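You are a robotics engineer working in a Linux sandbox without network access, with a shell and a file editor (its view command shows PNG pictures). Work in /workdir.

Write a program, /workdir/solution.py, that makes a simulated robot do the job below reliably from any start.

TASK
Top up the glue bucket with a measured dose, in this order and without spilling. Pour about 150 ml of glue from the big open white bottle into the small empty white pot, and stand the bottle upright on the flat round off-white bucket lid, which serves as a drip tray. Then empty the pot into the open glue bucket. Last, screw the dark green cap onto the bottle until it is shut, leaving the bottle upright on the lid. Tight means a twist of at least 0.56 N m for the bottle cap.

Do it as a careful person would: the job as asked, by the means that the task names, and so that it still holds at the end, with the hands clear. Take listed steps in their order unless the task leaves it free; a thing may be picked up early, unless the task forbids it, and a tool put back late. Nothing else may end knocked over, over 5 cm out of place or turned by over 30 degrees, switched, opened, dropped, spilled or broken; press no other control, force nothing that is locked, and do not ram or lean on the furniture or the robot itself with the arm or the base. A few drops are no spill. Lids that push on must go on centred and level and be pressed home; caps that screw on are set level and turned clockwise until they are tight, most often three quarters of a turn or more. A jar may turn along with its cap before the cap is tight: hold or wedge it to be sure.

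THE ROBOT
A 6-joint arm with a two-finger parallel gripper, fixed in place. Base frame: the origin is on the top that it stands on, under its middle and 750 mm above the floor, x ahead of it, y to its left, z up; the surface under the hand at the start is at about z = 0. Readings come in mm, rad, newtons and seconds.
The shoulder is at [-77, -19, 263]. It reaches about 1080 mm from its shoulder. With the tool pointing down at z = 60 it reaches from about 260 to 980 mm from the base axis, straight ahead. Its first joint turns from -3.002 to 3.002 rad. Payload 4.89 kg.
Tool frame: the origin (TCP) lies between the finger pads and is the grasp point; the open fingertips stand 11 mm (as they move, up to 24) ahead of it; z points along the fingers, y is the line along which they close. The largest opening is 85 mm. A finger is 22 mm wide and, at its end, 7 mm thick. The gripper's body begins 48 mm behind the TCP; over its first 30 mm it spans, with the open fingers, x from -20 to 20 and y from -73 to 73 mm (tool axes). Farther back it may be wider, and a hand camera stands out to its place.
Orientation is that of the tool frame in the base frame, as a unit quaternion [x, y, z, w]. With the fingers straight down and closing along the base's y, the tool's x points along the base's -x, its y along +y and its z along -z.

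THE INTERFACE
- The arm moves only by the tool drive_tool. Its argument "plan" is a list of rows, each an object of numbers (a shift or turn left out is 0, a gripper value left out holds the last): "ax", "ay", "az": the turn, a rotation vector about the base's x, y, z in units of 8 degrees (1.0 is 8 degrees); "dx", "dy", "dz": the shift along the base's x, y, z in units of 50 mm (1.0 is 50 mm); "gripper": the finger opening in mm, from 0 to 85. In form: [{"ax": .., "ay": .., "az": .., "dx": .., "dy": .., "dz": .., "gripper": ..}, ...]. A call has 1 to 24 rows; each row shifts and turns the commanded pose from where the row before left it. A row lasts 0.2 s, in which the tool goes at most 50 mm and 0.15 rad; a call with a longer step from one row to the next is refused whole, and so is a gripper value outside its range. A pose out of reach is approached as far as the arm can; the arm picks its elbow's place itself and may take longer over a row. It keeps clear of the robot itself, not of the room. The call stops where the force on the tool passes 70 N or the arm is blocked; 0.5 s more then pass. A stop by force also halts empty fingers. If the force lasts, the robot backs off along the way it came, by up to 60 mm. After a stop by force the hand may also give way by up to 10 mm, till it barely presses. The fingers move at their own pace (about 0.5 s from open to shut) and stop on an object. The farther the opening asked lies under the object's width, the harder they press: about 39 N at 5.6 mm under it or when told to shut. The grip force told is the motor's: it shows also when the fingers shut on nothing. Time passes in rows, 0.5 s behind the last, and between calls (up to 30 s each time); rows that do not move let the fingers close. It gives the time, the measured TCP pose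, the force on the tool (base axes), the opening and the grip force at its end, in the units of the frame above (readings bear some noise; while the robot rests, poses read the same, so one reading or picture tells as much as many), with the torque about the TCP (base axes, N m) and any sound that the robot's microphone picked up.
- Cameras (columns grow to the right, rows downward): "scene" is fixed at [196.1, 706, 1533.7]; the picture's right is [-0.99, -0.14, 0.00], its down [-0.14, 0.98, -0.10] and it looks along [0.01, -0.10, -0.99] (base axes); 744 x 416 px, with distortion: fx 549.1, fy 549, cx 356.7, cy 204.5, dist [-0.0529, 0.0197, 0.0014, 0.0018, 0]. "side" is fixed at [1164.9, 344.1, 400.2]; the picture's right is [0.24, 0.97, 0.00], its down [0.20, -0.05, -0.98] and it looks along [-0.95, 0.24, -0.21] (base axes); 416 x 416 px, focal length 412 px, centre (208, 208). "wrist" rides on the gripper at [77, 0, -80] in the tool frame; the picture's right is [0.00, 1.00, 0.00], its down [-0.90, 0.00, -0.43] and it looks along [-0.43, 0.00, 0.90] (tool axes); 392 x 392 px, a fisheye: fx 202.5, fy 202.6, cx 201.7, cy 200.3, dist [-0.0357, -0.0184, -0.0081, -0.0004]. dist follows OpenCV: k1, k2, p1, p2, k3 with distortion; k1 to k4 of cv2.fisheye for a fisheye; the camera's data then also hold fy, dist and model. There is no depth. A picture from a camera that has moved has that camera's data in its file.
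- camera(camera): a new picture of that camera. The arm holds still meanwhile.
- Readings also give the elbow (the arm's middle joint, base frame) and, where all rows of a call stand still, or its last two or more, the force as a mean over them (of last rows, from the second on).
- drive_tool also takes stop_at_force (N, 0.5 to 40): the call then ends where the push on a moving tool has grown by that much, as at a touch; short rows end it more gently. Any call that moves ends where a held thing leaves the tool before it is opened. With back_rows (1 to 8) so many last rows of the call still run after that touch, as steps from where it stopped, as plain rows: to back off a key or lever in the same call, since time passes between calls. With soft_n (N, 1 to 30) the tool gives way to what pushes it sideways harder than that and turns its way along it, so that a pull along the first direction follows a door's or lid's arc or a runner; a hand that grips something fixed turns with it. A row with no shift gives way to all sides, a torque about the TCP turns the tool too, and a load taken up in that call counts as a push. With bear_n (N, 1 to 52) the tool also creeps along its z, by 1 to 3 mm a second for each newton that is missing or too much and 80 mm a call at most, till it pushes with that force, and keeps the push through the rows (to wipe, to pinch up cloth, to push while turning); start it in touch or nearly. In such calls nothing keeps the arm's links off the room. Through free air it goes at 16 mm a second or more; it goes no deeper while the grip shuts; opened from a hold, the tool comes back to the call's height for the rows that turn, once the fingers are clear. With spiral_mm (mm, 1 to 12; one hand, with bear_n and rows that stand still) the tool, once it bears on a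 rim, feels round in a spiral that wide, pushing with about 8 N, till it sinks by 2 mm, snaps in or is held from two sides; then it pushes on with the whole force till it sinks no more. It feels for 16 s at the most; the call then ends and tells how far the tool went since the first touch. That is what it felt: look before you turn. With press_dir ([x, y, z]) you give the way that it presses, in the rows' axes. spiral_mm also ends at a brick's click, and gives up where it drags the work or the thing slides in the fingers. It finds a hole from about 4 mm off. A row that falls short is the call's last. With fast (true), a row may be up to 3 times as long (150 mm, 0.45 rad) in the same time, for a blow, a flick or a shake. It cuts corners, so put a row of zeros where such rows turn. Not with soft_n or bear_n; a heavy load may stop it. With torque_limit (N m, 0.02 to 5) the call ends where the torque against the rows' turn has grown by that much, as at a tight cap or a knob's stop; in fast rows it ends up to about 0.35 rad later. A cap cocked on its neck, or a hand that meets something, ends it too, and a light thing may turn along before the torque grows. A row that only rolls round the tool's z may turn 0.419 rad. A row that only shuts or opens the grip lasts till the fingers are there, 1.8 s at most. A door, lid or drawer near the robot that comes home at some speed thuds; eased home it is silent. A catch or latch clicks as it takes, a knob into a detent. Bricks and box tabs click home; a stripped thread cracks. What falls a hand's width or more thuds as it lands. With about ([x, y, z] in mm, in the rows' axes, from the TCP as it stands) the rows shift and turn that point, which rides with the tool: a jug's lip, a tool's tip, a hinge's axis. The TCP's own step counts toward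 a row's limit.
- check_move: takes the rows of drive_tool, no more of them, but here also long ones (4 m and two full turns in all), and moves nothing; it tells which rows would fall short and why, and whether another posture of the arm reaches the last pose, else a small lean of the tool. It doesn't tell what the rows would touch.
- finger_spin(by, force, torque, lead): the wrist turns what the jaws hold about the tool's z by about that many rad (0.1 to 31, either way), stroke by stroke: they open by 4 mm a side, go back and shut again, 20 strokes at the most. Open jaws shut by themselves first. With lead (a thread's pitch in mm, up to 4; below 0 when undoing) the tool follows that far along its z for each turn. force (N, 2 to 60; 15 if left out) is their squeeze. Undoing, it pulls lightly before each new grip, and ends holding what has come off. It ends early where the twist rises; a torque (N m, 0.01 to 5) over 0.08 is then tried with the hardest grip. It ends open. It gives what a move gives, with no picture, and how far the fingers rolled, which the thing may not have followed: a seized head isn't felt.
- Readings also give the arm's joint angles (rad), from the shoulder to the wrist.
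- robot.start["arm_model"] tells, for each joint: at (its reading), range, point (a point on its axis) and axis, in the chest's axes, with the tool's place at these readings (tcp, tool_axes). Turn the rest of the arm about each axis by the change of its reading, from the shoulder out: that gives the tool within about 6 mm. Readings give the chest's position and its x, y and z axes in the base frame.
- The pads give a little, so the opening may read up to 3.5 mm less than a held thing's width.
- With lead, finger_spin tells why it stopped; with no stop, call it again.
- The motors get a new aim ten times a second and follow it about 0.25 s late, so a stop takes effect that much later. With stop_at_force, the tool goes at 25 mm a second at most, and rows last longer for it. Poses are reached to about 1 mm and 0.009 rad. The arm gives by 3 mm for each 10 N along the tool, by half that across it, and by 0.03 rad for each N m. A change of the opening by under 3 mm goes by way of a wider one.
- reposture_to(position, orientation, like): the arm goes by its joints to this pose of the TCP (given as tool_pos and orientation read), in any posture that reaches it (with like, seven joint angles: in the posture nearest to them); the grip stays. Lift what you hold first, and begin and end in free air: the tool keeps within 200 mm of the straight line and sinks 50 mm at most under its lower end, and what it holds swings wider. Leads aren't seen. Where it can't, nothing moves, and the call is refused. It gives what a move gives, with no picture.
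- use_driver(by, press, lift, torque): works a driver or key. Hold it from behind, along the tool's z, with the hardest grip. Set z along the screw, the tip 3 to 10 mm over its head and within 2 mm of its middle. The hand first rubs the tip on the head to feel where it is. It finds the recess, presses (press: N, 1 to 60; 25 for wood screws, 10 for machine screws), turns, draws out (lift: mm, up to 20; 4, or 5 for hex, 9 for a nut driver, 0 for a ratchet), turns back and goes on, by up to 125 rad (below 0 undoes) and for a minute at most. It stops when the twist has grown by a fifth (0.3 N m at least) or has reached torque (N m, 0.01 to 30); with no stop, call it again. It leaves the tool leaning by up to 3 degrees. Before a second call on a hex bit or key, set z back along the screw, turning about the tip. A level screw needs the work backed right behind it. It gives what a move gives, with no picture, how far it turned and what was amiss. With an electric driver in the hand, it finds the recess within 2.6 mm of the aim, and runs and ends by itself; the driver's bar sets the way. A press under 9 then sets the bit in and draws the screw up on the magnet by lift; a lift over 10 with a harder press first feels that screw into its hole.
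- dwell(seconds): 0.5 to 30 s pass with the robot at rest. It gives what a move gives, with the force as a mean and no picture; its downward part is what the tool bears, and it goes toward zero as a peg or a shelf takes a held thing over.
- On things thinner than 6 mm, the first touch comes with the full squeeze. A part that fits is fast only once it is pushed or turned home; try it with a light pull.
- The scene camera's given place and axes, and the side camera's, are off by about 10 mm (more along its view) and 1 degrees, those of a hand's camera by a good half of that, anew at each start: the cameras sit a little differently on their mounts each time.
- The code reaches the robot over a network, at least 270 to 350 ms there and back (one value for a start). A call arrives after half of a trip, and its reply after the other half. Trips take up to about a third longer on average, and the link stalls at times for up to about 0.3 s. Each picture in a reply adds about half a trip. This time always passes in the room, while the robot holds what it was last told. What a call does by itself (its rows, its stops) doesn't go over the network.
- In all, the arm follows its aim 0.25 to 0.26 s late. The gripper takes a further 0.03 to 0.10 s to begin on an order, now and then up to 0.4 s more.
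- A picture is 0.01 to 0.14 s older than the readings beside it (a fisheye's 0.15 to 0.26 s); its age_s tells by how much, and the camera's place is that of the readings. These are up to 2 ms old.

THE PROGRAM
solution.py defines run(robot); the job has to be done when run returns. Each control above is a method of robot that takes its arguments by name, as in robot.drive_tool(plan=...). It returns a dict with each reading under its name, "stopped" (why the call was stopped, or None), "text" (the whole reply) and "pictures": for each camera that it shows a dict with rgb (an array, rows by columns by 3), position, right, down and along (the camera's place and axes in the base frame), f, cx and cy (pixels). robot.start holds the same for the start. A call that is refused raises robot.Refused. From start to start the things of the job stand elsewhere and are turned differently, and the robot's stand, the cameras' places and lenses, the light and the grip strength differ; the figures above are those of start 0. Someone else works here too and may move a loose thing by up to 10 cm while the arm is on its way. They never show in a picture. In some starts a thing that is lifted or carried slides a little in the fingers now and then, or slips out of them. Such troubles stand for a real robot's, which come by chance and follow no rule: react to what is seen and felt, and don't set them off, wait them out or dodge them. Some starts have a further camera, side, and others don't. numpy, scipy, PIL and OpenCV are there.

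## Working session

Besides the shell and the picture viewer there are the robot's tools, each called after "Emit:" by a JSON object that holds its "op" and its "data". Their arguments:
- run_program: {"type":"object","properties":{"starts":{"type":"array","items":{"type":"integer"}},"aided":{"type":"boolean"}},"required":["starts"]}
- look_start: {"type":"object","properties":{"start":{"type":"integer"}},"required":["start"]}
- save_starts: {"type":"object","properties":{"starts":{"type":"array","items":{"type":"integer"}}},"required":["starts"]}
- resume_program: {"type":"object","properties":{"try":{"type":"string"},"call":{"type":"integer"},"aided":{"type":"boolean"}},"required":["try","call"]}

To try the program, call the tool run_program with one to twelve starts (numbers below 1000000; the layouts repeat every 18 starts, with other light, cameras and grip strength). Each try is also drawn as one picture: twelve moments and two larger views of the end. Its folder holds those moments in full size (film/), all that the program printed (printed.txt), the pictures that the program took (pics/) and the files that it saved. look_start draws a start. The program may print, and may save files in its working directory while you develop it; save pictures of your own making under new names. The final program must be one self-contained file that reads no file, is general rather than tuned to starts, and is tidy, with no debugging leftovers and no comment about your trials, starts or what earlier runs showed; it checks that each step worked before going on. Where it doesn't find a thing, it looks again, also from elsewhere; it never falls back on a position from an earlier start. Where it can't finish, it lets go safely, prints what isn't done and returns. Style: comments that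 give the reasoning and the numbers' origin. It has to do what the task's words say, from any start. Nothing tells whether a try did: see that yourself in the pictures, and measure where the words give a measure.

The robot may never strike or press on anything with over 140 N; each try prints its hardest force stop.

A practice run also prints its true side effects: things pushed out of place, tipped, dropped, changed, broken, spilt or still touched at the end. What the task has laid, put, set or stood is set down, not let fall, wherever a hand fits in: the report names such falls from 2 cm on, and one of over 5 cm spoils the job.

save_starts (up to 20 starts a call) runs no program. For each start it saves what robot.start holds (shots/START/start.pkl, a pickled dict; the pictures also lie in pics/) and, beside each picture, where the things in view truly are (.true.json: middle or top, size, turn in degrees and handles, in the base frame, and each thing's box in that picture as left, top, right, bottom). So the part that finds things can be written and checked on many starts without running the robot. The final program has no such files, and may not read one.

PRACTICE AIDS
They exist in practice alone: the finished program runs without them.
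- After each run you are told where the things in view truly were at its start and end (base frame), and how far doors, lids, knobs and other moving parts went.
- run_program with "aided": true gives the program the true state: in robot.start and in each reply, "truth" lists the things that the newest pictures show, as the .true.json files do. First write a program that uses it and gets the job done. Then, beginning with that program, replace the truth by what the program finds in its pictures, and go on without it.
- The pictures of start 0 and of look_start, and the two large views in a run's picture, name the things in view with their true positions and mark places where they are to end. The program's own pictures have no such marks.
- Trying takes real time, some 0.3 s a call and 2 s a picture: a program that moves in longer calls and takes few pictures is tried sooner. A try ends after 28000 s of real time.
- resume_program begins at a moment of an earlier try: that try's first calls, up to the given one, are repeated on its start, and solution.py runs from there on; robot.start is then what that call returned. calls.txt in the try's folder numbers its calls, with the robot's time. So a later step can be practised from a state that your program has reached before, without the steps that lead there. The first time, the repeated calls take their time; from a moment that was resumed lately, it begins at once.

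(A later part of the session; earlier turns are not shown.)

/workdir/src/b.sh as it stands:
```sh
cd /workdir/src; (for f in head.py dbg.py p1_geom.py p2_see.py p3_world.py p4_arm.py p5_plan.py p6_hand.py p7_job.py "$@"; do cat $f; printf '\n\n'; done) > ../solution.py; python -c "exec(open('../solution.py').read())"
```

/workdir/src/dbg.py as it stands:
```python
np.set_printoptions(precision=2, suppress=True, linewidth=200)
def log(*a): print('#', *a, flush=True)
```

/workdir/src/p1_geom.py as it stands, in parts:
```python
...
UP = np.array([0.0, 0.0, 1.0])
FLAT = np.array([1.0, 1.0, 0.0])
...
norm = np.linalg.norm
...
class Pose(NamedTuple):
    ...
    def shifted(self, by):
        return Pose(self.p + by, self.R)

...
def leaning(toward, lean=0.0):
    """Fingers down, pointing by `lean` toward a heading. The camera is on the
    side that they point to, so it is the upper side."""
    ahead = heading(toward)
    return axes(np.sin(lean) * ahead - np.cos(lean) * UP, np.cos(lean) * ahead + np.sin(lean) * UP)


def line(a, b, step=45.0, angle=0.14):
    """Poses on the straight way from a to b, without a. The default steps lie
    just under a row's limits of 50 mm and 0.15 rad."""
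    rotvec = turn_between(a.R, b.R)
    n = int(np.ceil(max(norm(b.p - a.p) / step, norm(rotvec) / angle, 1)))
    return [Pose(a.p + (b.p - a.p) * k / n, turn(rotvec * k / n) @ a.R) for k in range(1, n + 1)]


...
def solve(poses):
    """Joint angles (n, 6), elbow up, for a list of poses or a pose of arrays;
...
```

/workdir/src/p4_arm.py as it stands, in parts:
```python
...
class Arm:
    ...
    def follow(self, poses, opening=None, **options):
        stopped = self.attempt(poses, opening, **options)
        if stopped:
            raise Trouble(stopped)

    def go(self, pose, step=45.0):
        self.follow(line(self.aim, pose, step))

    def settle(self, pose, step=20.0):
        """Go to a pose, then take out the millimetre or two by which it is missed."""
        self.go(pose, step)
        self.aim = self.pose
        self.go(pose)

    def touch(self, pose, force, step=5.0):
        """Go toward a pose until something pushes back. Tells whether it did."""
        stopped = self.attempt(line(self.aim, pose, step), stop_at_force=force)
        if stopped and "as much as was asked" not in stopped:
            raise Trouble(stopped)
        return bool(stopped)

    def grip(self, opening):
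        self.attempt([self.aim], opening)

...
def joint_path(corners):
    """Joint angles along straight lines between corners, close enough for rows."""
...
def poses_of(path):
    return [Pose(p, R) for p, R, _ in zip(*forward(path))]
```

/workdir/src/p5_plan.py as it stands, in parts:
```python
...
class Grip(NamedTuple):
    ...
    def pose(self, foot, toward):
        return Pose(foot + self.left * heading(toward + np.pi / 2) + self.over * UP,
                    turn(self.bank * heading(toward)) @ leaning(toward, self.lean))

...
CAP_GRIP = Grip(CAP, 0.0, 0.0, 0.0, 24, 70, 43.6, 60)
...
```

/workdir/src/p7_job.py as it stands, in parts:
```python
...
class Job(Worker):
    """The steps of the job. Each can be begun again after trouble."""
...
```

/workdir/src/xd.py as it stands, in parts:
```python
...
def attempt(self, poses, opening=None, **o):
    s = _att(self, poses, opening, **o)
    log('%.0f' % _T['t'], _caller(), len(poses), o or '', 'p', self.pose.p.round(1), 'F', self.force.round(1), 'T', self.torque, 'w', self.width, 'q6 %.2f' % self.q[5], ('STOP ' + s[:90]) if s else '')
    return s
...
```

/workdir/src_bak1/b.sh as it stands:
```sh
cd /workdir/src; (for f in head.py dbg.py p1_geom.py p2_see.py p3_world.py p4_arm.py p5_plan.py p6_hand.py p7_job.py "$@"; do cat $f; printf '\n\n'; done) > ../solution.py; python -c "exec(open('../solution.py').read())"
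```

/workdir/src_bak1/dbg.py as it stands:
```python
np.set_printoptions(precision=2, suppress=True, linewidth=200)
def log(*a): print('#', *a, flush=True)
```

Emit:
{"op": "run_program", "data": {"starts": [20,38], "aided": true}}

```text
start 20: the program ran to its end; ended at 309 s after 170 calls; force stops 0; side effects: none; picture: runs/039_start20/film.png
truly, at the start (base frame, mm): glue refill bottle middle [137.0, 880.0, 119.0], turned 99.0 degrees; glue pot middle [390.0, 830.0, 45.0], turned -63.0 degrees; bucket lid middle [280.0, 620.0, 5.0], turned -180.0 degrees; glue bucket middle [269.0, 323.0, 95.0], turned -172.0 degrees; honeycomb pad middle [261.0, 93.0, 314.0], turned -83.0 degrees; honeycomb pad middle [262.0, 96.0, 284.0], turned -84.0 degrees; honeycomb pad middle [260.0, 93.0, 254.0], turned -82.0 degrees; honeycomb pad middle [399.0, 75.0, 314.0], turned -80.0 degrees; honeycomb pad middle [257.0, 94.0, 224.0], turned -83.0 degrees; honeycomb pad middle [404.0, 77.0, 284.0], turned -80.0 degrees
truly, at the end (base frame, mm): glue refill bottle middle [143.0, 433.0, 119.0], turned -170.0 degrees; glue pot middle [390.0, 830.0, 45.0], turned -63.0 degrees; bucket lid middle [280.0, 620.0, 5.0], turned -180.0 degrees; glue bucket middle [268.0, 323.0, 95.0], turned -173.0 degrees; bucket handle middle [321.0, 330.0, 94.0], turned to -135.0 degrees (shut -135.0, open 135.0); paper scrap middle [218.0, 458.0, 2.0], turned 180.0 degrees; foil scrap middle [246.0, 485.0, 3.0], turned -180.0 degrees; empty sachet middle [129.0, 447.0, 0.0], its own corners [[165.0, 465.0, 0.0], [120.0, 486.0, 0.0], [95.0, 432.0, 0.0], [139.0, 408.0, 0.0]], 100% lying open; wrapper scrap middle [385.0, 414.0, 3.0], turned 180.0 degrees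; honeycomb pad middle [262.0, 96.0, 284.0], turned -84.0 degrees; honeycomb pad middle [261.0, 93.0, 314.0], turned -83.0 degrees; honeycomb pad middle [260.0, 93.0, 254.0], turned -82.0 degrees; empty sachet middle [402.0, 482.0, 5.0], its own corners [[380.0, 501.0, 0.0], [372.0, 476.0, 1.0], [421.0, 458.0, 4.0], [431.0, 492.0, 0.0]], 76% lying open; honeycomb pad middle [257.0, 94.0, 224.0], turned -83.0 degrees; honeycomb pad middle [256.0, 96.0, 194.0], turned -83.0 degrees; honeycomb pad middle [256.0, 99.0, 164.0], turned -84.0 degrees
truly, parts that move: bucket handle turns from -135 (shut) to 135 (open) degrees: -135 at the start, -135 to -135 on the way, -135 at the end
.8] tilt 0 w 38.8 F [-0.3 -0.2  0.3]
lift   [0.6 1.9 0.8] tilt 1 w 37.6 F [  0.7   0.  -12.3]
low    [-2.   0.3 -4. ] tilt 1 w 37.3 F [  0.4  -0.2 -12.6]
rest   [-2.  1. -4.] tilt 1 w 37.3 F [  0.   -0.1 -11.5]
high   [-2.8  0.6 -4.4] tilt 1 w 37.3 F [  0.2  -0.8 -11.2]
hang   [-2.3  1.5 -3.3] tilt 1 w 37.3 F [  0.2   0.1 -12.6]
 45    [ 2.   0.8 -4. ] tilt 43 w 36.8 F [ 3.7 -4.1 -6.2]
 78    [ 2.2  0.9 -4.8] tilt 76 w 36.8 F [ 0.1 -2.  -1.8]
 45    [ 1.5 -0.1 -5.5] tilt 43 w 36.2 F [ 3.3 -2.1 -5.1]
hang   [ -1.4   0.2 -10.8] tilt 0 w 36.2 F [ -0.5  -0.1 -11.5]
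 45    [  1.4   0.  -10.7] tilt 43 w 36.2 F [ 3.2 -4.9 -6.8]
 78    [  1.2  -0.5 -11.3] tilt 76 w 36.2 F [ 2.3 -2.6 -1.7]
 45    [  2.2   0.7 -10.8] tilt 43 w 36.2 F [ 2.5 -2.7 -4.8]
hang   [ -1.    0.5 -11.5] tilt 0 w 36.2 F [ -0.1   0.6 -11.3]
 45    [  2.7   0.1 -11.8] tilt 43 w 36.2 F [ 4.1 -4.6 -6.5]
 78    [  2.9  -0.5 -11.7] tilt 76 w 36.2 F [ 1.1 -1.7 -1.7]
 45    [  2.4   0.8 -11.9] tilt 43 w 36.2 F [ 4.  -3.2 -4.4]
hang   [ -2.2   0.5 -12.1] tilt 0 w 36.2 F [  0.5   0.4 -11.7]
 45    [  2.4  -0.1 -12. ] tilt 43 w 36.2 F [ 4.7 -4.2 -7.4]
 78    [  1.9   0.4 -11.7] tilt 76 w 36.2 F [ 0.9 -0.3 -1.3]
 45    [  2.7   0.4 -12.8] tilt 43 w 36.2 F [ 3.9 -3.7 -3.8]
hang   [ -0.9  -0.  -13.3] tilt 1 w 36.2 F [  0.    0.5 -10.6]
back   [  0.8  -0.7 -12.9] tilt 2 w 36.2 F [  0.6   0.2 -11.4]
grasp  [ 2.   0.5 -0.5] tilt 0 w 39.1 F [-0.2 -0.9  0.1]
lift   [ 1.5  0.9 -5.7] tilt 1 w 37.3 F [ -0.2   0.  -11.7]
low    [ 1.5  0.9 -5.7] tilt 1 w 37.3 F [ -0.2   0.  -11.7]
rest   [ 1.6  0.6 -5.4] tilt 0 w 37.3 F [  0.    0.  -11.5]
high   [-0.7  0.6 -7.2] tilt 1 w 36.9 F [ -0.3   0.  -10.8]
hang   [-1.1  0.3 -8.2] tilt 1 w 36.9 F [  0.4   0.2 -11.2]
 45    [ 3.9  0.4 -7.8] tilt 43 w 36.9 F [ 2.8 -5.1 -6.1]
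 78    [ 4.4 -0.2 -7.8] tilt 76 w 36.9 F [-0.1  0.2  0.3]
 45    [ 3.6  0.2 -8.8] tilt 43 w 36.9 F [ 3.  -2.8 -5.8]
hang   [ 0.8  0.7 -8.5] tilt 0 w 36.9 F [ -0.1  -0.2 -11.9]
 45    [ 4.2 -0.5 -9. ] tilt 43 w 36.9 F [ 4.2 -4.1 -4.9]
 78    [ 2.7 -0.1 -8.6] tilt 76 w 36.9 F [ 1.7 -2.1 -1.1]
 45    [ 3.1  0.6 -8.8] tilt 43 w 36.9 F [ 4.5 -3.6 -5.1]
hang   [ 0.8  0.5 -8.9] tilt 0 w 36.9 F [ -0.1  -0.6 -11.7]
 45    [ 3.4  0.2 -9.5] tilt 43 w 36.9 F [ 3.  -4.4 -6.7]
 78    [  4.6  -0.1 -10.2] tilt 76 w 36.9 F [ 1.8 -2.9 -0.8]
 45    [  3.2   0.  -10. ] tilt 43 w 36.9 F [ 4.4 -2.  -5.9]
hang   [  1.7   0.3 -10.5] tilt 0 w 36.9 F [  0.1  -1.  -11.9]
back   [  2.7  -1.1 -10.3] tilt 1 w 36.9 F [  0.5  -1.1 -12.1]

start 38: the program ran to its end; ended at 233 s after 125 calls; force stops 0; side effects: none; picture: runs/039_start38/film.png
truly, at the start (base frame, mm): glue refill bottle middle [137.0, 880.0, 119.0], turned 99.0 degrees; glue pot middle [390.0, 830.0, 45.0], turned -63.0 degrees; bucket lid middle [280.0, 620.0, 5.0], turned 180.0 degrees; glue bucket middle [269.0, 323.0, 95.0], turned -172.0 degrees; honeycomb pad middle [261.0, 93.0, 314.0], turned -83.0 degrees; honeycomb pad middle [262.0, 96.0, 284.0], turned -84.0 degrees; honeycomb pad middle [399.0, 75.0, 314.0], turned -80.0 degrees; honeycomb pad middle [404.0, 77.0, 284.0], turned -80.0 degrees; honeycomb pad middle [260.0, 93.0, 254.0], turned -82.0 degrees; honeycomb pad middle [405.0, 77.0, 254.0], turned -80.0 degrees; honeycomb pad middle [257.0, 94.0, 224.0], turned -83.0 degrees; honeycomb pad middle [403.0, 73.0, 224.0], turned -79.0 degrees; honeycomb pad middle [256.0, 96.0, 194.0], turned -83.0 degrees; honeycomb pad middle [408.0, 69.0, 194.0], turned -80.0 degrees; honeycomb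 pad middle [256.0, 99.0, 164.0], turned -84.0 degrees; bucket handle middle [322.0, 330.0, 94.0], turned to -135.0 degrees (shut -135.0, open 135.0)
truly, at the end (base frame, mm): glue refill bottle middle [150.0, 431.0, 119.0], turned -175.0 degrees; glue pot middle [390.0, 830.0, 45.0], turned -63.0 degrees; bucket lid middle [280.0, 620.0, 5.0], turned 180.0 degrees; glue bucket middle [268.0, 323.0, 95.0], turned -173.0 degrees; bucket handle middle [321.0, 330.0, 94.0], turned to -135.0 degrees (shut -135.0, open 135.0); paper scrap middle [218.0, 458.0, 2.0], turned 180.0 degrees; foil scrap middle [246.0, 485.0, 3.0], turned 180.0 degrees; empty sachet middle [135.0, 448.0, 0.0], its own corners [[172.0, 461.0, 0.0], [132.0, 487.0, 2.0], [100.0, 436.0, 0.0], [140.0, 408.0, 0.0]], 100% lying open; honeycomb pad middle [262.0, 96.0, 284.0], turned -84.0 degrees; honeycomb pad middle [261.0, 93.0, 314.0], turned -83.0 degrees; wrapper scrap middle [386.0, 414.0, 3.0], turned 180.0 degrees; honeycomb pad middle [260.0, 93.0, 254.0], turned -82.0 degrees; honeycomb pad middle [257.0, 94.0, 224.0], turned -83.0 degrees; honeycomb pad middle [256.0, 96.0, 194.0], turned -83.0 degrees; empty sachet middle [402.0, 482.0, 5.0], its own corners [[380.0, 501.0, 0.0], [373.0, 475.0, 1.0], [421.0, 458.0, 4.0], [431.0, 491.0, 0.0]], 76% lying open; honeycomb pad middle [256.0, 99.0, 164.0], turned -84.0 degrees
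truly, parts that move: bucket handle turns from -135 (shut) to 135 (open) degrees: -135 at the start, -135 to -135 on the way, -135 at the end
Looking for the bottle from elsewhere.
Trouble the bottle isn't where it was
trouble [292.3 -97.1 -15.8] tilt 0 w 85.2 F [-0.6  0.1  0.4]
grasp  [ 1.7 -0.3  0.1] tilt 0 w 38.8 F [ 1.2 -0.   0.1]
lift   [ 3.  -0.1 -0.8] tilt 1 w 38.8 F [ -0.5  -0.5 -11.4]
low    [-3.2  2.4 -3.2] tilt 2 w 37.5 F [ -0.2   0.1 -11.2]
rest   [-3.2  1.5 -2.6] tilt 2 w 37.5 F [  0.   -0.  -11.4]
high   [-2.1  2.1 -2.5] tilt 1 w 37.5 F [  0.1  -0.3 -11.2]
hang   [-1.4  1.4 -2.8] tilt 1 w 37.5 F [ -0.4  -0.7 -11.9]
 45    [ 1.8  1.1 -3.7] tilt 44 w 37.1 F [ 3.3 -4.6 -6.8]
 78    [ 2.7  0.1 -4.1] tilt 77 w 37.1 F [0.4 0.2 0.2]
 45    [ 0.8  1.  -4. ] tilt 44 w 37.1 F [ 3.9 -2.5 -4.9]
hang   [-0.1  0.7 -4.1] tilt 1 w 37.1 F [ -0.8   0.2 -12.3]
 45    [ 2.7  0.8 -3.8] tilt 44 w 37.1 F [ 3.1 -5.4 -7.1]
 78    [ 3.2  0.7 -4.5] tilt 76 w 36.8 F [ 0.8 -0.4 -2.2]
 45    [ 2.   0.9 -4.6] tilt 43 w 36.8 F [ 4.  -4.6 -7. ]
hang   [-0.5  0.2 -4.3] tilt 0 w 36.8 F [ -0.3  -0.2 -11.4]
 45    [ 3.   0.3 -5.1] tilt 43 w 36.8 F [ 3.1 -4.9 -7.5]
 78    [ 2.9 -0.2 -5.4] tilt 76 w 36.5 F [-0.4 -1.5 -1.6]
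 45    [ 1.3  0.3 -5.9] tilt 43 w 36.5 F [ 3.3 -2.7 -8.2]
hang   [-0.2 -1.  -5.7] tilt 0 w 36.5 F [ -0.4  -0.2 -10.7]
 45    [ 3.2 -0.5 -6.1] tilt 43 w 36.5 F [ 3.7 -5.1 -7.5]
 78    [ 3.3 -0.4 -5.8] tilt 76 w 36.5 F [-0.2 -0.5  0.7]
 45    [ 0.7 -0.5 -6.1] tilt 44 w 36.5 F [ 2.3 -2.4 -7.3]
hang   [-0.2  0.5 -6.4] tilt 0 w 36.5 F [  1.1  -0.6 -11.5]
 45    [ 3.7 -0.4 -6.3] tilt 43 w 36.5 F [ 5.  -6.2 -6.7]
 78    [ 4.3 -0.5 -6.2] tilt 76 w 36.5 F [0.2 0.3 0.6]
 45    [ 1.3  0.3 -6.8] tilt 43 w 36.5 F [ 3.2 -2.1 -5.4]
hang   [-0.3  0.2 -6.6] tilt 1 w 36.5 F [ -0.3  -0.2 -11.1]
 45    [ 4.3  0.2 -6.8] tilt 43 w 36.5 F [ 3.6 -5.5 -6.6]
 78    [ 3.7  0.6 -6.6] tilt 76 w 36.5 F [ 2.8 -2.3 -0.8]
 45    [ 1.8  0.5 -6.9] tilt 43 w 36.5 F [ 4.  -3.2 -8.4]
hang   [ 0.4  0.7 -6.8] tilt 1 w 36.5 F [ -0.1  -0.1 -12.1]
 45    [ 3.9  0.3 -7. ] tilt 43 w 36.5 F [ 5.4 -5.4 -6.8]
 78    [ 3.5 -0.1 -7. ] tilt 76 w 36.5 F [-0.4 -1.2  0.7]
 45    [ 1.4  0.5 -7. ] tilt 44 w 36.5 F [ 2.8 -2.6 -6.7]
hang   [ 0.  -0.1 -7.5] tilt 1 w 36.5 F [  0.2   0.5 -11.5]
back   [ 0.3 -0.1 -6.4] tilt 0 w 36.5 F [  0.3  -0.3 -10.7]
```

```bash
cd /workdir/src; cat > x7.py <<'EOF'
def run(robot):
    job = Job(robot); arm, world = job.arm, job.world
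    def tr(n):
        r = robot.camera(camera='wrist'); x = [x for x in r['truth'] if x['name'].endswith(n)]
        if not x:
            r = robot.camera(camera='scene'); x = [x for x in r['truth'] if x['name'].endswith(n)]
        return (np.array(x[0]['centre']), x[0]['tilt']) if x else (None, None)
    def trav(pose, op=85):
        arm.aim = arm.pose; arm.follow(poses_of(joint_path([arm.q, solve([pose])[0]])), op)
    home = np.array([-50., 720, 0]); far = np.array([-50., 560, 0])
    trav(Pose(home + 400 * UP, leaning(0.3)))
    c, t = tr('cap')
    for op in (41.5, 0) * 7:
        if c is None or c[2] < 0 or 20 < t < 160: print('lost', c, t); break
        foot = c * FLAT; pose = CAP_GRIP.pose(foot, 0.3)
        arm.go(Pose(arm.aim.p * FLAT + max(arm.aim.p[2], 100) * UP, arm.aim.R)); arm.follow(line(arm.aim, pose.shifted(60 * UP)), 70); arm.settle(pose); arm.grip(op)
        print('== grip', op, arm.width, 't', t)
        up = pose.shifted(19 * UP); a = CAP_GRIP.pose(far + 19 * UP, 1.2); b = a.shifted(250 * UP); h = CAP_GRIP.pose(home + 19 * UP, 0.3)
        for tag, poses in (('low', [up] + line(up, a, 31, 0.1)), ('up', line(a, b, 31)), ('down', line(b, a, 31)), ('back', line(a, h, 31, 0.1))):
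            s = arm.attempt(poses); c, t = tr('cap')
            print('  ', tag, None if c is None else ((c - arm.pose.p) @ arm.pose.R).round(0), t, arm.width, s and (s[:20], arm.pose.p))
            if s or c is None or norm(c - arm.pose.p) > 30: break
        else:
            arm.touch(arm.aim.shifted(-24 * UP), 4, 3)
        arm.grip(70); arm.go(arm.aim.shifted(80 * UP)); c, t = tr('cap')
EOF
bash b.sh x7.py
```

```text
(no output)
```

Emit:
{"op": "run_program", "data": {"starts": [2,20], "aided": true}}

```text
start 2: the program ran to its end; ended at 290 s after 203 calls; force stops 0; side effects: glue bottle/cap tipped; picture: runs/040_start2/film.png
truly, at the start (base frame, mm): glue refill bottle middle [137.0, 880.0, 119.0], turned 99.0 degrees; glue pot middle [390.0, 830.0, 45.0], turned -63.0 degrees; bucket lid middle [280.0, 620.0, 5.0], turned -180.0 degrees; glue bucket middle [269.0, 323.0, 95.0], turned -172.0 degrees; honeycomb pad middle [399.0, 75.0, 314.0], turned -80.0 degrees; honeycomb pad middle [261.0, 93.0, 314.0], turned -83.0 degrees; honeycomb pad middle [404.0, 77.0, 284.0], turned -80.0 degrees; honeycomb pad middle [262.0, 96.0, 284.0], turned -84.0 degrees; honeycomb pad middle [405.0, 77.0, 254.0], turned -80.0 degrees; honeycomb pad middle [260.0, 93.0, 254.0], turned -82.0 degrees; honeycomb pad middle [403.0, 73.0, 224.0], turned -79.0 degrees; honeycomb pad middle [257.0, 94.0, 224.0], turned -83.0 degrees; honeycomb pad middle [408.0, 69.0, 194.0], turned -80.0 degrees; honeycomb pad middle [256.0, 96.0, 194.0], turned -83.0 degrees; honeycomb pad middle [405.0, 75.0, 164.0], turned -80.0 degrees; honeycomb pad middle [457.0, -111.0, 344.0], turned -81.0 degrees
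truly, at the end (base frame, mm): glue refill bottle middle [137.0, 880.0, 119.0], turned 99.0 degrees; glue pot middle [390.0, 830.0, 45.0], turned -63.0 degrees; bucket lid middle [280.0, 620.0, 5.0], turned -180.0 degrees; glue bucket middle [269.0, 323.0, 95.0], turned -172.0 degrees; bottle cap middle [-50.0, 719.0, 8.0], turned 118.0 degrees; paper scrap middle [83.0, 531.0, 2.0], turned -180.0 degrees; paper scrap middle [115.0, 553.0, 2.0], turned -180.0 degrees; iron weight middle [-300.0, 735.0, 38.0], turned -176.0 degrees; empty sachet middle [134.0, 448.0, 4.0], its own corners [[170.0, 462.0, 0.0], [130.0, 487.0, 3.0], [106.0, 440.0, 1.0], [139.0, 409.0, 0.0]], 95% lying open; stirring stick middle [-390.0, 875.0, 4.0], turned -177.0 degrees; foil scrap middle [246.0, 485.0, 3.0], turned -180.0 degrees; skew-cut two-ply offcut middle [19.0, 283.0, 30.0], turned 72.0 degrees
truly, parts that move: bucket handle turns from -135 (shut) to 135 (open) degrees: -135 at the start, -135 to -135 on the way, -135 at the end
== grip 41.5 43.5 t 0
   low [ 0.  0. 16.] 0 43.5 None
   up [-38. -61. 285.] 180 41.0 ('stopped in row 9: th', array([-49.9, 560.1, 293.2]))
== grip 0 43.9 t 180
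   low [-22. -27.  35.] 180 0.0 ('stopped in row 10: t', array([-50.8, 560.2,  42.9]))
== grip 41.5 43.3 t 180
   low [-1. -0. 16.] 178 43.3 None
   up [-0.  1. 15.] 178 43.3 None
   down [ 4.  1. 34.] 180 41.6 None
== grip 0 42.9 t 180
   low [ 0. -0. 16.] 179 42.9 None
   up [ 0. -0. 16.] 179 42.9 None
   down [ 0. -1. 16.] 179 42.9 None
   back [-13.  39.  36.] 180 0.2 ('stopped in row 9: th', array([-50.5, 721. ,  44. ]))
== grip 41.5 43.3 t 180
   low [ 0. -0. 16.] 179 43.3 None
   up [ 0.  0. 17.] 180 42.9 None
   down [ 0. -0. 16.] 180 42.9 None
   back [ 0.  0. 17.] 180 42.9 None
== grip 0 42.7 t 180
   low [ 66. -33.  36.] 180 0.0 ('stopped in row 10: t', array([-49.9, 580.6,  43.7]))
== grip 41.5 42.9 t 180
   low [ 0.  0. 16.] 179 42.9 None
   up [ 0.  0. 16.] 179 42.9 None
   down [ 0.  0. 15.] 179 42.9 None
   back [-40.  67.  35.] 180 41.4 ('stopped in row 9: th', array([-52.1, 684.6,  42.6]))
== grip 0 43.6 t 180
   low [ 1.  0. 17.] 180 43.6 None
   up [ 0. -0. 16.] 180 43.6 None
   down [ 0. -0. 16.] 180 43.6 None
   back [ 1.  0. 16.] 180 43.6 None
== grip 41.5 43.8 t 180
   low [-0.  1. 35.] 180 43.0 None
== grip 0 42.8 t 180
   low [ 1. -0. 16.] 179 42.8 None
   up [ 0. -0. 17.] 179 42.8 None
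   down [ 1.  0. 16.] 179 42.8 None
   back [ 0.  0. 16.] 179 42.8 None
== grip 41.5 42.2 t 180
   low [ 0. -1. 16.] 179 42.2 None
   up [ 1.  0. 16.] 179 42.2 None
   down [ 1.  0. 17.] 179 42.2 None
   back [ 0.  1. 16.] 179 42.2 None
== grip 0 42.3 t 180
   low [ 68. -30.  36.] 180 0.0 ('stopped in row 10: t', array([-50.7, 576.3,  43.1]))
== grip 41.5 42.8 t 180
   low [ 0.  0. 15.] 180 42.8 None
   up [-1.  0. 16.] 180 42.8 None
   down [-1. -0. 16.] 180 42.8 None
   back [-1. -0. 15.] 180 42.8 None
== grip 0 43.1 t 180
   low [ 1.  0. 16.] 179 43.1 None
   up [ 1. -0. 16.] 179 43.1 None
   down [ 0.  0. 16.] 179 43.1 None
   back [ 0.  0. 16.] 179 43.1 None

start 20: the program crashed; ended at 277 s after 190 calls; force stops 0; side effects: none; picture: runs/040_start20/film.png
truly, at the start (base frame, mm): glue refill bottle middle [137.0, 880.0, 119.0], turned 99.0 degrees; glue pot middle [390.0, 830.0, 45.0], turned -63.0 degrees; bucket lid middle [280.0, 620.0, 5.0], turned -180.0 degrees; glue bucket middle [269.0, 323.0, 95.0], turned -172.0 degrees; honeycomb pad middle [261.0, 93.0, 314.0], turned -83.0 degrees; honeycomb pad middle [262.0, 96.0, 284.0], turned -84.0 degrees; honeycomb pad middle [260.0, 93.0, 254.0], turned -82.0 degrees; honeycomb pad middle [399.0, 75.0, 314.0], turned -80.0 degrees; honeycomb pad middle [257.0, 94.0, 224.0], turned -83.0 degrees; honeycomb pad middle [404.0, 77.0, 284.0], turned -80.0 degrees
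truly, at the end (base frame, mm): glue refill bottle middle [137.0, 880.0, 119.0], turned 99.0 degrees; glue pot middle [390.0, 830.0, 45.0], turned -63.0 degrees; bucket lid middle [280.0, 620.0, 5.0], turned -180.0 degrees; glue bucket middle [269.0, 323.0, 95.0], turned -172.0 degrees; bottle cap middle [-43.0, 715.0, 8.0], turned -144.0 degrees; paper scrap middle [83.0, 531.0, 2.0], turned -180.0 degrees; iron weight middle [-300.0, 735.0, 38.0], turned -176.0 degrees; empty sachet middle [134.0, 448.0, 4.0], its own corners [[170.0, 462.0, 0.0], [130.0, 487.0, 3.0], [106.0, 440.0, 1.0], [139.0, 409.0, 0.0]], 95% lying open; stirring stick middle [-390.0, 875.0, 4.0], turned -177.0 degrees; paper scrap middle [218.0, 458.0, 2.0], turned 180.0 degrees; foil scrap middle [246.0, 485.0, 3.0], turned -180.0 degrees; skew-cut two-ply offcut middle [19.0, 283.0, 30.0], turned 72.0 degrees
truly, parts that move: bucket handle turns from -135 (shut) to 135 (open) degrees: -135 at the start, -135 to -135 on the way, -135 at the end
== grip 41.5 43.5 t 0
   low [-0.  0. 16.] 1 43.5 None
   up [-0. -0. 17.] 1 43.5 None
   down [-0.  0. 16.] 1 43.5 None
   back [-0.  0. 16.] 1 43.5 None
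== grip 0 43.7 t 0
   low [-0.  0. 16.] 0 43.7 None
   up [ 0. -0. 16.] 0 43.7 None
   down [ 1.  0. 15.] 0 43.7 None
   back [ 1. -0. 15.] 1 43.7 None
== grip 41.5 43.6 t 0
   low [ 36. -37.  33.] 0 41.7 ('stopped in row 7: th', array([-48.8, 639.6,  41.2]))
== grip 0 43.4 t 0
   low [ 1. -0. 15.] 0 43.4 None
   up [ 1. -0. 16.] 0 43.4 None
   down [ 1.  0. 15.] 0 43.4 None
   back [ 1.  0. 16.] 0 43.4 None
== grip 41.5 43.6 t 0
   low [ 0.  0. 15.] 1 43.6 None
   up [-0.  0. 16.] 1 43.2 None
   down [-1. -0. 15.] 1 43.2 None
   back [-1.  0. 21.] 1 43.2 None
== grip 0 43.4 t 0
   low [ 0.  0. 16.] 0 43.4 None
   up [-0.  0. 15.] 0 43.4 None
   down [-0.  0. 16.] 0 43.4 None
   back [ 1. -0. 15.] 0 43.4 None
== grip 41.5 43.0 t 0
   low [ 49. -19.  36.] 0 41.3 None
== grip 0 43.4 t 0
   low [ 2.  1. 24.] 0 43.4 None
   up [ 1. -0. 24.] 0 43.4 None
   down [ 1.  0. 24.] 0 43.4 None
   back [ 1.  0. 24.] 0 43.4 None
== grip 41.5 42.7 t 0
   low [-0.  0. 25.] 1 43.0 None
   up [ 0. -1. 25.] 1 43.0 None
   down [ 0. -0. 24.] 1 43.0 None
   back [ 0.  0. 25.] 1 43.0 None
== grip 0 42.9 t 0
   low [-0.  1. 16.] 0 42.9 None
   up [ 0. -0. 16.] 0 42.9 None
   down [-0. -0. 15.] 0 42.9 None
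   back [-0.  0. 16.] 0 42.9 None
== grip 41.5 43.0 t 0
   low [ 1.  0. 15.] 1 43.0 None
   up [ 2.  0. 17.] 1 43.0 None
   down [ 2.  0. 16.] 1 43.0 None
   back [ 1. -0. 15.] 0 43.0 None
== grip 0 43.2 t 0
   low [-0.  0. 15.] 2 43.2 None
   up [ 0.  0. 14.] 2 43.2 None
   down [-0.  0.  7.] 3 43.0 None
   back [ 0. -0. 11.] 0 43.0 None
Traceback (most recent call last):
  File "solution.py", line 1367, in run
    arm.touch(arm.aim.shifted(-24 * UP), 4, 3)
    ~~~~~~~~~^^^^^^^^^^^^^^^^^^^^^^^^^^^^^^^^^
  File "solution.py", line 554, in touch
    raise Trouble(stopped)
<run_path>.Trouble: stopped in row 1: the held thing left the tool; the commanded pose is now the measured one
```

```bash
cd /workdir/src; ls -la; cat b.sh; cat head.py dbg.py p1_geom.py
```

```text
total 188
drwxr-xr-x 2 agent agent  4096 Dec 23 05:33 .
drwxr-xr-x 9 agent agent  4096 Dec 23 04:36 ..
-rw-r--r-- 1 agent agent   221 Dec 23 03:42 b.sh
-rw-r--r-- 1 agent agent   103 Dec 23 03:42 dbg.py
-rw-r--r-- 1 agent agent   260 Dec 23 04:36 head.py
-rw-r--r-- 1 agent agent  1148 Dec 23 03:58 lvl.py
-rw-r--r-- 1 agent agent  1112 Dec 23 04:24 lvl2.py
-rw-r--r-- 1 agent agent  4608 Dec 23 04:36 p1_geom.py
-rw-r--r-- 1 agent agent  7797 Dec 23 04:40 p2_see.py
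-rw-r--r-- 1 agent agent  9501 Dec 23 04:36 p3_world.py
-rw-r--r-- 1 agent agent  3878 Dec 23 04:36 p4_arm.py
-rw-r--r-- 1 agent agent 10695 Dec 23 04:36 p5_plan.py
-rw-r--r-- 1 agent agent 11816 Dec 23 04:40 p6_hand.py
-rw-r--r-- 1 agent agent 12395 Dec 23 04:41 p7_job.py
-rw-r--r-- 1 agent agent  1481 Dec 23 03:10 t1.py
-rw-r--r-- 1 agent agent   890 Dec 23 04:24 t10.py
-rw-r--r-- 1 agent agent   679 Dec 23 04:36 t11.py
-rw-r--r-- 1 agent agent   893 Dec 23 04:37 t12.py
-rw-r--r-- 1 agent agent   818 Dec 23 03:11 t2.py
-rw-r--r-- 1 agent agent  1783 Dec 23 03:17 t3.py
-rw-r--r-- 1 agent agent  2098 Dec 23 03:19 t4.py
-rw-r--r-- 1 agent agent   711 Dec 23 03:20 t5.py
-rw-r--r-- 1 agent agent   962 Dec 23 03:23 t6.py
-rw-r--r-- 1 agent agent   781 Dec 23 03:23 t7.py
-rw-r--r-- 1 agent agent  1329 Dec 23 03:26 t8.py
-rw-r--r-- 1 agent agent  1149 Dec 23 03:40 t9.py
-rw-r--r-- 1 agent agent   578 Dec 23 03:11 tl.py
-rw-r--r-- 1 agent agent   700 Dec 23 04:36 tw.py
-rw-r--r-- 1 agent agent   731 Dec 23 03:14 x1.py
-rw-r--r-- 1 agent agent   258 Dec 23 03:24 x2.py
-rw-r--r-- 1 agent agent   535 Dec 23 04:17 x3.py
-rw-r--r-- 1 agent agent  1442 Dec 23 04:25 x4.py
-rw-r--r-- 1 agent agent  1741 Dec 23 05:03 x5.py
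-rw-r--r-- 1 agent agent  1750 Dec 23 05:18 x6.py
-rw-r--r-- 1 agent agent  1690 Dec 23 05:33 x7.py
-rw-r--r-- 1 agent agent  2534 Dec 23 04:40 xd.py
cd /workdir/src; (for f in head.py dbg.py p1_geom.py p2_see.py p3_world.py p4_arm.py p5_plan.py p6_hand.py p7_job.py "$@"; do cat $f; printf '\n\n'; done) > ../solution.py; python -c "exec(open('../solution.py').read())"
from itertools import product
from typing import NamedTuple

import cv2
import numpy as np
from scipy import ndimage, optimize, sparse
from scipy.sparse.csgraph import dijkstra
from scipy.spatial import ConvexHull
from scipy.spatial.transform import Rotation

np.set_printoptions(precision=2, suppress=True, linewidth=200)
def log(*a): print('#', *a, flush=True)
# ---------------------------------------------------------------- geometry

UP = np.array([0.0, 0.0, 1.0])
FLAT = np.array([1.0, 1.0, 0.0])
rad = np.radians
norm = np.linalg.norm


def heading(angle):
    """Level unit vector(s) at an angle from the base's x."""
    return np.stack([np.cos(angle), np.sin(angle), np.zeros_like(angle, float)], -1)


def level_gap(a, b):
    """Distance between points, seen from above."""
    return norm((a - b) * FLAT, axis=-1)


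def bearing(v):
    return np.arctan2(v[..., 1], v[..., 0])


def wrap(angle):
    return (angle + np.pi) % (2 * np.pi) - np.pi


def turn(rotvec):
    return Rotation.from_rotvec(rotvec).as_matrix()


def turn_between(a, b):
    """Rotation vector, in base axes, that takes orientation a to b."""
    return Rotation.from_matrix(b @ np.swapaxes(a, -1, -2)).as_rotvec()


def axes(z, x):
    return np.stack([x, np.cross(z, x), z], -1)


class Pose(NamedTuple):
    p: np.ndarray
    R: np.ndarray

    def shifted(self, by):
        return Pose(self.p + by, self.R)

    def backed(self, by):
        """Drawn back along the fingers."""
        return self.shifted(-by * self.R[:, 2])

    def turned(self, rotvec, pivot):
        Q = turn(rotvec)
        return Pose(pivot + Q @ (self.p - pivot), Q @ self.R)

    def rolled(self, angle):
        """Turned clockwise, as seen from above."""
        return self.turned(-angle * UP, self.p)


def leaning(toward, lean=0.0):
    """Fingers down, pointing by `lean` toward a heading. The camera is on the
    side that they point to, so it is the upper side."""
    ahead = heading(toward)
    return axes(np.sin(lean) * ahead - np.cos(lean) * UP, np.cos(lean) * ahead + np.sin(lean) * UP)


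def line(a, b, step=45.0, angle=0.14):
    """Poses on the straight way from a to b, without a. The default steps lie
    just under a row's limits of 50 mm and 0.15 rad."""
    rotvec = turn_between(a.R, b.R)
    n = int(np.ceil(max(norm(b.p - a.p) / step, norm(rotvec) / angle, 1)))
    return [Pose(a.p + (b.p - a.p) * k / n, turn(rotvec * k / n) @ a.R) for k in range(1, n + 1)]


# -------------------------------------------------------------- kinematics
# Lengths and ranges are those of robot.start["arm_model"]. The joints are the
# six that move: base, shoulder, elbow and three of the wrist.

SHOULDER = np.array([60.0, 0.0, 263.0])
UPPER_ARM, FOREARM, SIDE_STEP, WRIST_STEP, HAND = 425.0, 392.2, 133.3, 99.7, 242.0
JOINT_LOW = np.array([-2.96, -1.65, 0.04, -1.15, -2.96, -3.05])
JOINT_HIGH = np.array([2.96, 1.95, 2.86, 4.76, 2.96, 3.05])
MOVING = [0, 1, 3, 4, 5, 6]


def dot(a, b):
    return (a * b).sum(-1)


def solve(poses):
    """Joint angles (n, 6), elbow up, for a list of poses or a pose of arrays;
    NaN where out of reach."""
    p, R = poses if isinstance(poses, Pose) else map(np.array, zip(*poses))
    z = R[:, :, 2]
    wrist = p - HAND * z - SHOULDER
    with np.errstate(invalid="ignore"):
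        q1 = wrap(bearing(wrist) - np.arcsin(SIDE_STEP / norm(wrist[:, :2], axis=1)))
        out, side = heading(q1), heading(q1 + np.pi / 2)
        q5 = np.arccos(dot(z, side))
        pitch = np.arctan2(-z[:, 2], dot(z, out))
        link = np.sin(pitch)[:, None] * out + np.cos(pitch)[:, None] * UP
        end = wrist - WRIST_STEP * link
        r, h = dot(end, out), end[:, 2]
        q3 = np.arccos((r * r + h * h - UPPER_ARM ** 2 - FOREARM ** 2) / (2 * UPPER_ARM * FOREARM))
    q2 = np.arctan2(r, h) - np.arctan2(FOREARM * np.sin(q3), UPPER_ARM + FOREARM * np.cos(q3))
    q4 = wrap(q2 + q3 + np.pi / 2 - pitch - 1.8) + 1.8  # 1.8 is the middle of its range
    q6 = np.arctan2(dot(R[:, :, 1], link), -dot(R[:, :, 0], link))
    return np.column_stack([q1, q2, q3, q4, q5, q6])


def forward(q):
    """TCP (n, 3), tool axes (n, 3, 3) and balls (n, m, 3) along the arm's links."""
    q1, q2, q3, q4, q5, q6 = (q[:, i, None] for i in range(6))
    out, side = heading(q[:, 0]), heading(q[:, 0] + np.pi / 2)

    def ray(angle):
        return np.sin(angle) * out + np.cos(angle) * UP

    pitch = q2 + q3 + np.pi / 2 - q4
    elbow = SHOULDER + UPPER_ARM * ray(q2)
    end = elbow + FOREARM * ray(q2 + q3)
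    wrist = end + SIDE_STEP * side + WRIST_STEP * ray(pitch)
    z = np.cos(q5) * side + np.sin(q5) * ray(pitch + np.pi / 2)
    x = -np.cos(q6) * ray(pitch) - np.sin(q6) * np.cross(z, ray(pitch))
    balls = [SHOULDER + (elbow - SHOULDER) * k + 137 * side for k in (0.5, 0.75, 1)]
    balls += [elbow + (end - elbow) * k for k in (0, 0.25, 0.5, 0.75, 1)]
    balls += [end + SIDE_STEP * side, wrist]
    return wrist + HAND * z, axes(z, x), np.stack(balls, 1)
```

```bash
cd /workdir/src; cat p2_see.py
```

```text
# ------------------------------------------------------------------ seeing

class Thing(NamedTuple):
    """An upright round thing. `rings` are the (height, radius) of its outlines,
    the sharpest first; `edge` tells how that one looks from inside outward."""
    name: str
    radius: float
    height: float
    rings: tuple
    edge: str


# Sizes in mm, as measured on the things.
BUCKET = Thing("bucket", 93, 190, ((190, 89.5),), "line")
LID = Thing("lid", 101, 9, ((6, 101),), "bright")
POT = Thing("pot", 55, 90, ((90, 54),), "line")
BOTTLE = Thing("bottle", 50, 238, ((238, 19), (219, 21), (160, 50)), "line")
CAP = Thing("cap", 22, 16, ((8, 22),), "dark")
THINGS = (LID, BUCKET, BOTTLE, POT, CAP)  # the easiest to see first
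# Changes of brightness from pixel to pixel that count as half an edge: just
# over the grain for thin rims, and over a soft shadow's for the cap.
FAINT = {"line": 0.015, "bright": 0.03, "dark": 0.07}


class View:
    """A picture with its camera. `mount` (3 mm, 3 rad, in the camera's own
    axes) corrects the camera's given place."""

    def __init__(self, picture, mount=np.zeros(6)):
        self.picture = picture
        self.fisheye = picture.get("model") == "fisheye"
        self.focal = np.array([picture["f"], picture.get("fy", picture["f"])])
        self.middle = np.array([picture["cx"], picture["cy"]])
        self.dist = np.array(picture.get("dist", np.zeros(5)), float)
        self.rgb = np.asarray(picture["rgb"], np.float32)
        self.correct(mount)

    def correct(self, mount):
        given = np.column_stack([self.picture[k] for k in ("right", "down", "along")])
        self.place = self.picture["position"] + given @ mount[:3]
        self.axes = given @ turn(mount[3:])

    def local(self, points):
        return (points - self.place) @ self.axes

    def on_level(self, local_ray, z):
        ray = self.axes @ local_ray
        return self.place + ray * (z - self.place[2]) / ray[2]

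    def pixels(self, points):
        """Where points fall in the picture, and whether they are in view."""
        x, y, z = np.moveaxis(self.local(points), -1, 0)
        k = self.dist
        off_axis = np.arctan2(np.hypot(x, y), z)
        if self.fisheye:
            gain = off_axis * np.polyval([*k[3::-1], 1], off_axis ** 2) / (np.hypot(x, y) + 1e-9)
            x, y = x * gain, y * gain
        else:
            x, y = x / np.maximum(z, 1), y / np.maximum(z, 1)
            r2 = x * x + y * y
            gain = np.polyval([k[4], k[1], k[0], 1], r2)
            x, y = (x * gain + 2 * k[2] * x * y + k[3] * (r2 + 2 * x * x),
                    y * gain + 2 * k[3] * x * y + k[2] * (r2 + 2 * y * y))
        uv = np.float32(np.stack([x, y], -1) * self.focal + self.middle)
        # The fisheye's image circle ends 1 rad off its axis. The open fingers
        # reach up to 0.13 rad under the axis, the gripper's body to 0.55 rad.
        seen = (off_axis < 1.0) & (uv > 2).all(-1) & (uv < np.array(self.rgb.shape[1::-1]) - 3).all(-1)
        if self.fisheye:
            seen &= (y < 0.13) | ((y < 0.55) & (abs(x) < 0.28))
        return uv, seen

    def colours(self, points):
        uv, seen = self.pixels(points)
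        return cv2.remap(self.rgb, uv, None, cv2.INTER_LINEAR), seen

    def whiteness(self, points):
        """Log of the weakest colour channel: differences don't depend on exposure."""
        rgb, seen = self.colours(points)
        return np.log(rgb.min(-1) + 15), seen

    def footprint(self, point):
        """Size of a pixel at a point, in mm."""
        return norm(point - self.place) / self.focal[0]


def grid(middle, reach, step):
    ticks = np.arange(-round(reach / step), round(reach / step) + 1) * step
    x, y = np.meshgrid(middle[0] + ticks, middle[1] + ticks, indexing="ij")
    return np.stack([x, y, np.zeros_like(x)], -1)


def correlate(image, kernel):
    return cv2.filter2D(np.float32(image), -1, np.float32(kernel), borderType=cv2.BORDER_CONSTANT)


def likeness(view, thing, places, step):
    """For a grid of places: how much the view looks as if the thing stood
    there (1 at best), and which share of its outlines would be in view.

    The picture is laid out flat at a ring's height, where the ring is a circle
    of known size, and the edges that run along such a circle are counted."""
    score = share = 0
    for z, radius in thing.rings:
        image, seen = view.whiteness(places + z * UP)
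        slope = ndimage.gaussian_filter(image, 0.8, (1, 0)) + 1j * ndimage.gaussian_filter(image, 0.8, (0, 1))
        slope *= seen / np.hypot(abs(slope), FAINT[thing.edge])
        offsets = grid((0, 0), radius + 4 * step, step)
        outward = np.exp(1j * bearing(offsets))
        ring = np.exp(-0.5 * ((norm(offsets, axis=-1) - radius) / max(step, 0.02 * radius)) ** 2)
        ring /= ring.sum()
        if thing.edge == "line":  # squared, a slope counts alike on both sides of a line
            slope, outward = slope ** 2, outward ** 2
        elif thing.edge == "bright":
            outward = -outward
        score += correlate(slope.real, ring * outward.real) + correlate(slope.imag, ring * outward.imag)
        share += correlate(seen, ring)
    return score / len(thing.rings), share / len(thing.rings)


def search(views, thing, middle, reach, step, taken=()):
    """The likeliest place of a thing in the views together, and its likeness.
    `taken` lists (thing, place) of others, which it can't stand in."""
    places = grid(middle, reach + thing.radius + 4 * step, step) + middle[2] * UP
    score, share = np.sum([likeness(v, thing, places, step) for v in views], 0)
    score /= np.maximum(share, 0.8 if len(views) == 1 else 1.6)  # a glimpse counts for less
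    score[level_gap(places, middle) > reach] = 0
    for other, place in taken:
        stackable = LID in (thing, other) and BUCKET not in (thing, other)
        if not stackable and abs(place[2] - middle[2]) <= LID.height:
            score[level_gap(places, place) < other.radius + thing.radius - 15] = 0
    best = np.unravel_index(score.argmax(), score.shape)
    return places[best], score[best]


class Fit(NamedTuple):
    place: np.ndarray
    radius: float
    share: float  # of the whole outline, that lies on the circle


def fit_ring(view, thing, place):
    """Fit a circle to a thing's sharpest outline, to a fraction of a pixel."""
    z, radius = thing.rings[0]
    ring = place + z * UP
    unit = max(view.footprint(ring), 0.015 * radius)
    spokes = heading(np.arange(90) * 2 * np.pi / 90)
    # Seen aslant, the cap's outline is drawn out by its side, less its rounded edges.
    sight = ring - view.place
    bulge = (thing is CAP) * 0.4 * thing.height * abs(spokes @ sight / sight[2])
    for half in (3.5, 2.0):
        radii = radius + np.arange(-half - 2, half + 2.01, 0.125) * unit
        image, seen = view.whiteness(ring + spokes[:, None] * (radii + bulge[:, None])[..., None])
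        response = ndimage.gaussian_filter(image, (0.7, 7), (0, 2 if thing.edge == "line" else 1),
                                           mode=("wrap", "nearest"))[:, 16:-16]
        peak = (response if thing.edge == "dark" else -response).argmax(1)
        use = seen.all(1) & (peak > 0) & (peak < response.shape[1] - 1)
        if use.sum() < 25:
            return Fit(place, radius, 0.0)
        excess = radii[16:-16][peak][use] - radius

        def misfit(x):  # shift in x and y, and growth of the radius, which is held back a little
            return np.append(excess - spokes[use, :2] @ x[:2] - x[2], x[2]) / unit

        x = optimize.least_squares(misfit, np.zeros(3), loss="cauchy", f_scale=0.4).x
        ring, radius = ring + np.append(x[:2], 0), radius + x[2]
    return Fit(ring - z * UP, radius, (abs(misfit(x)[:-1]) < 0.6).sum() / len(spokes))
```

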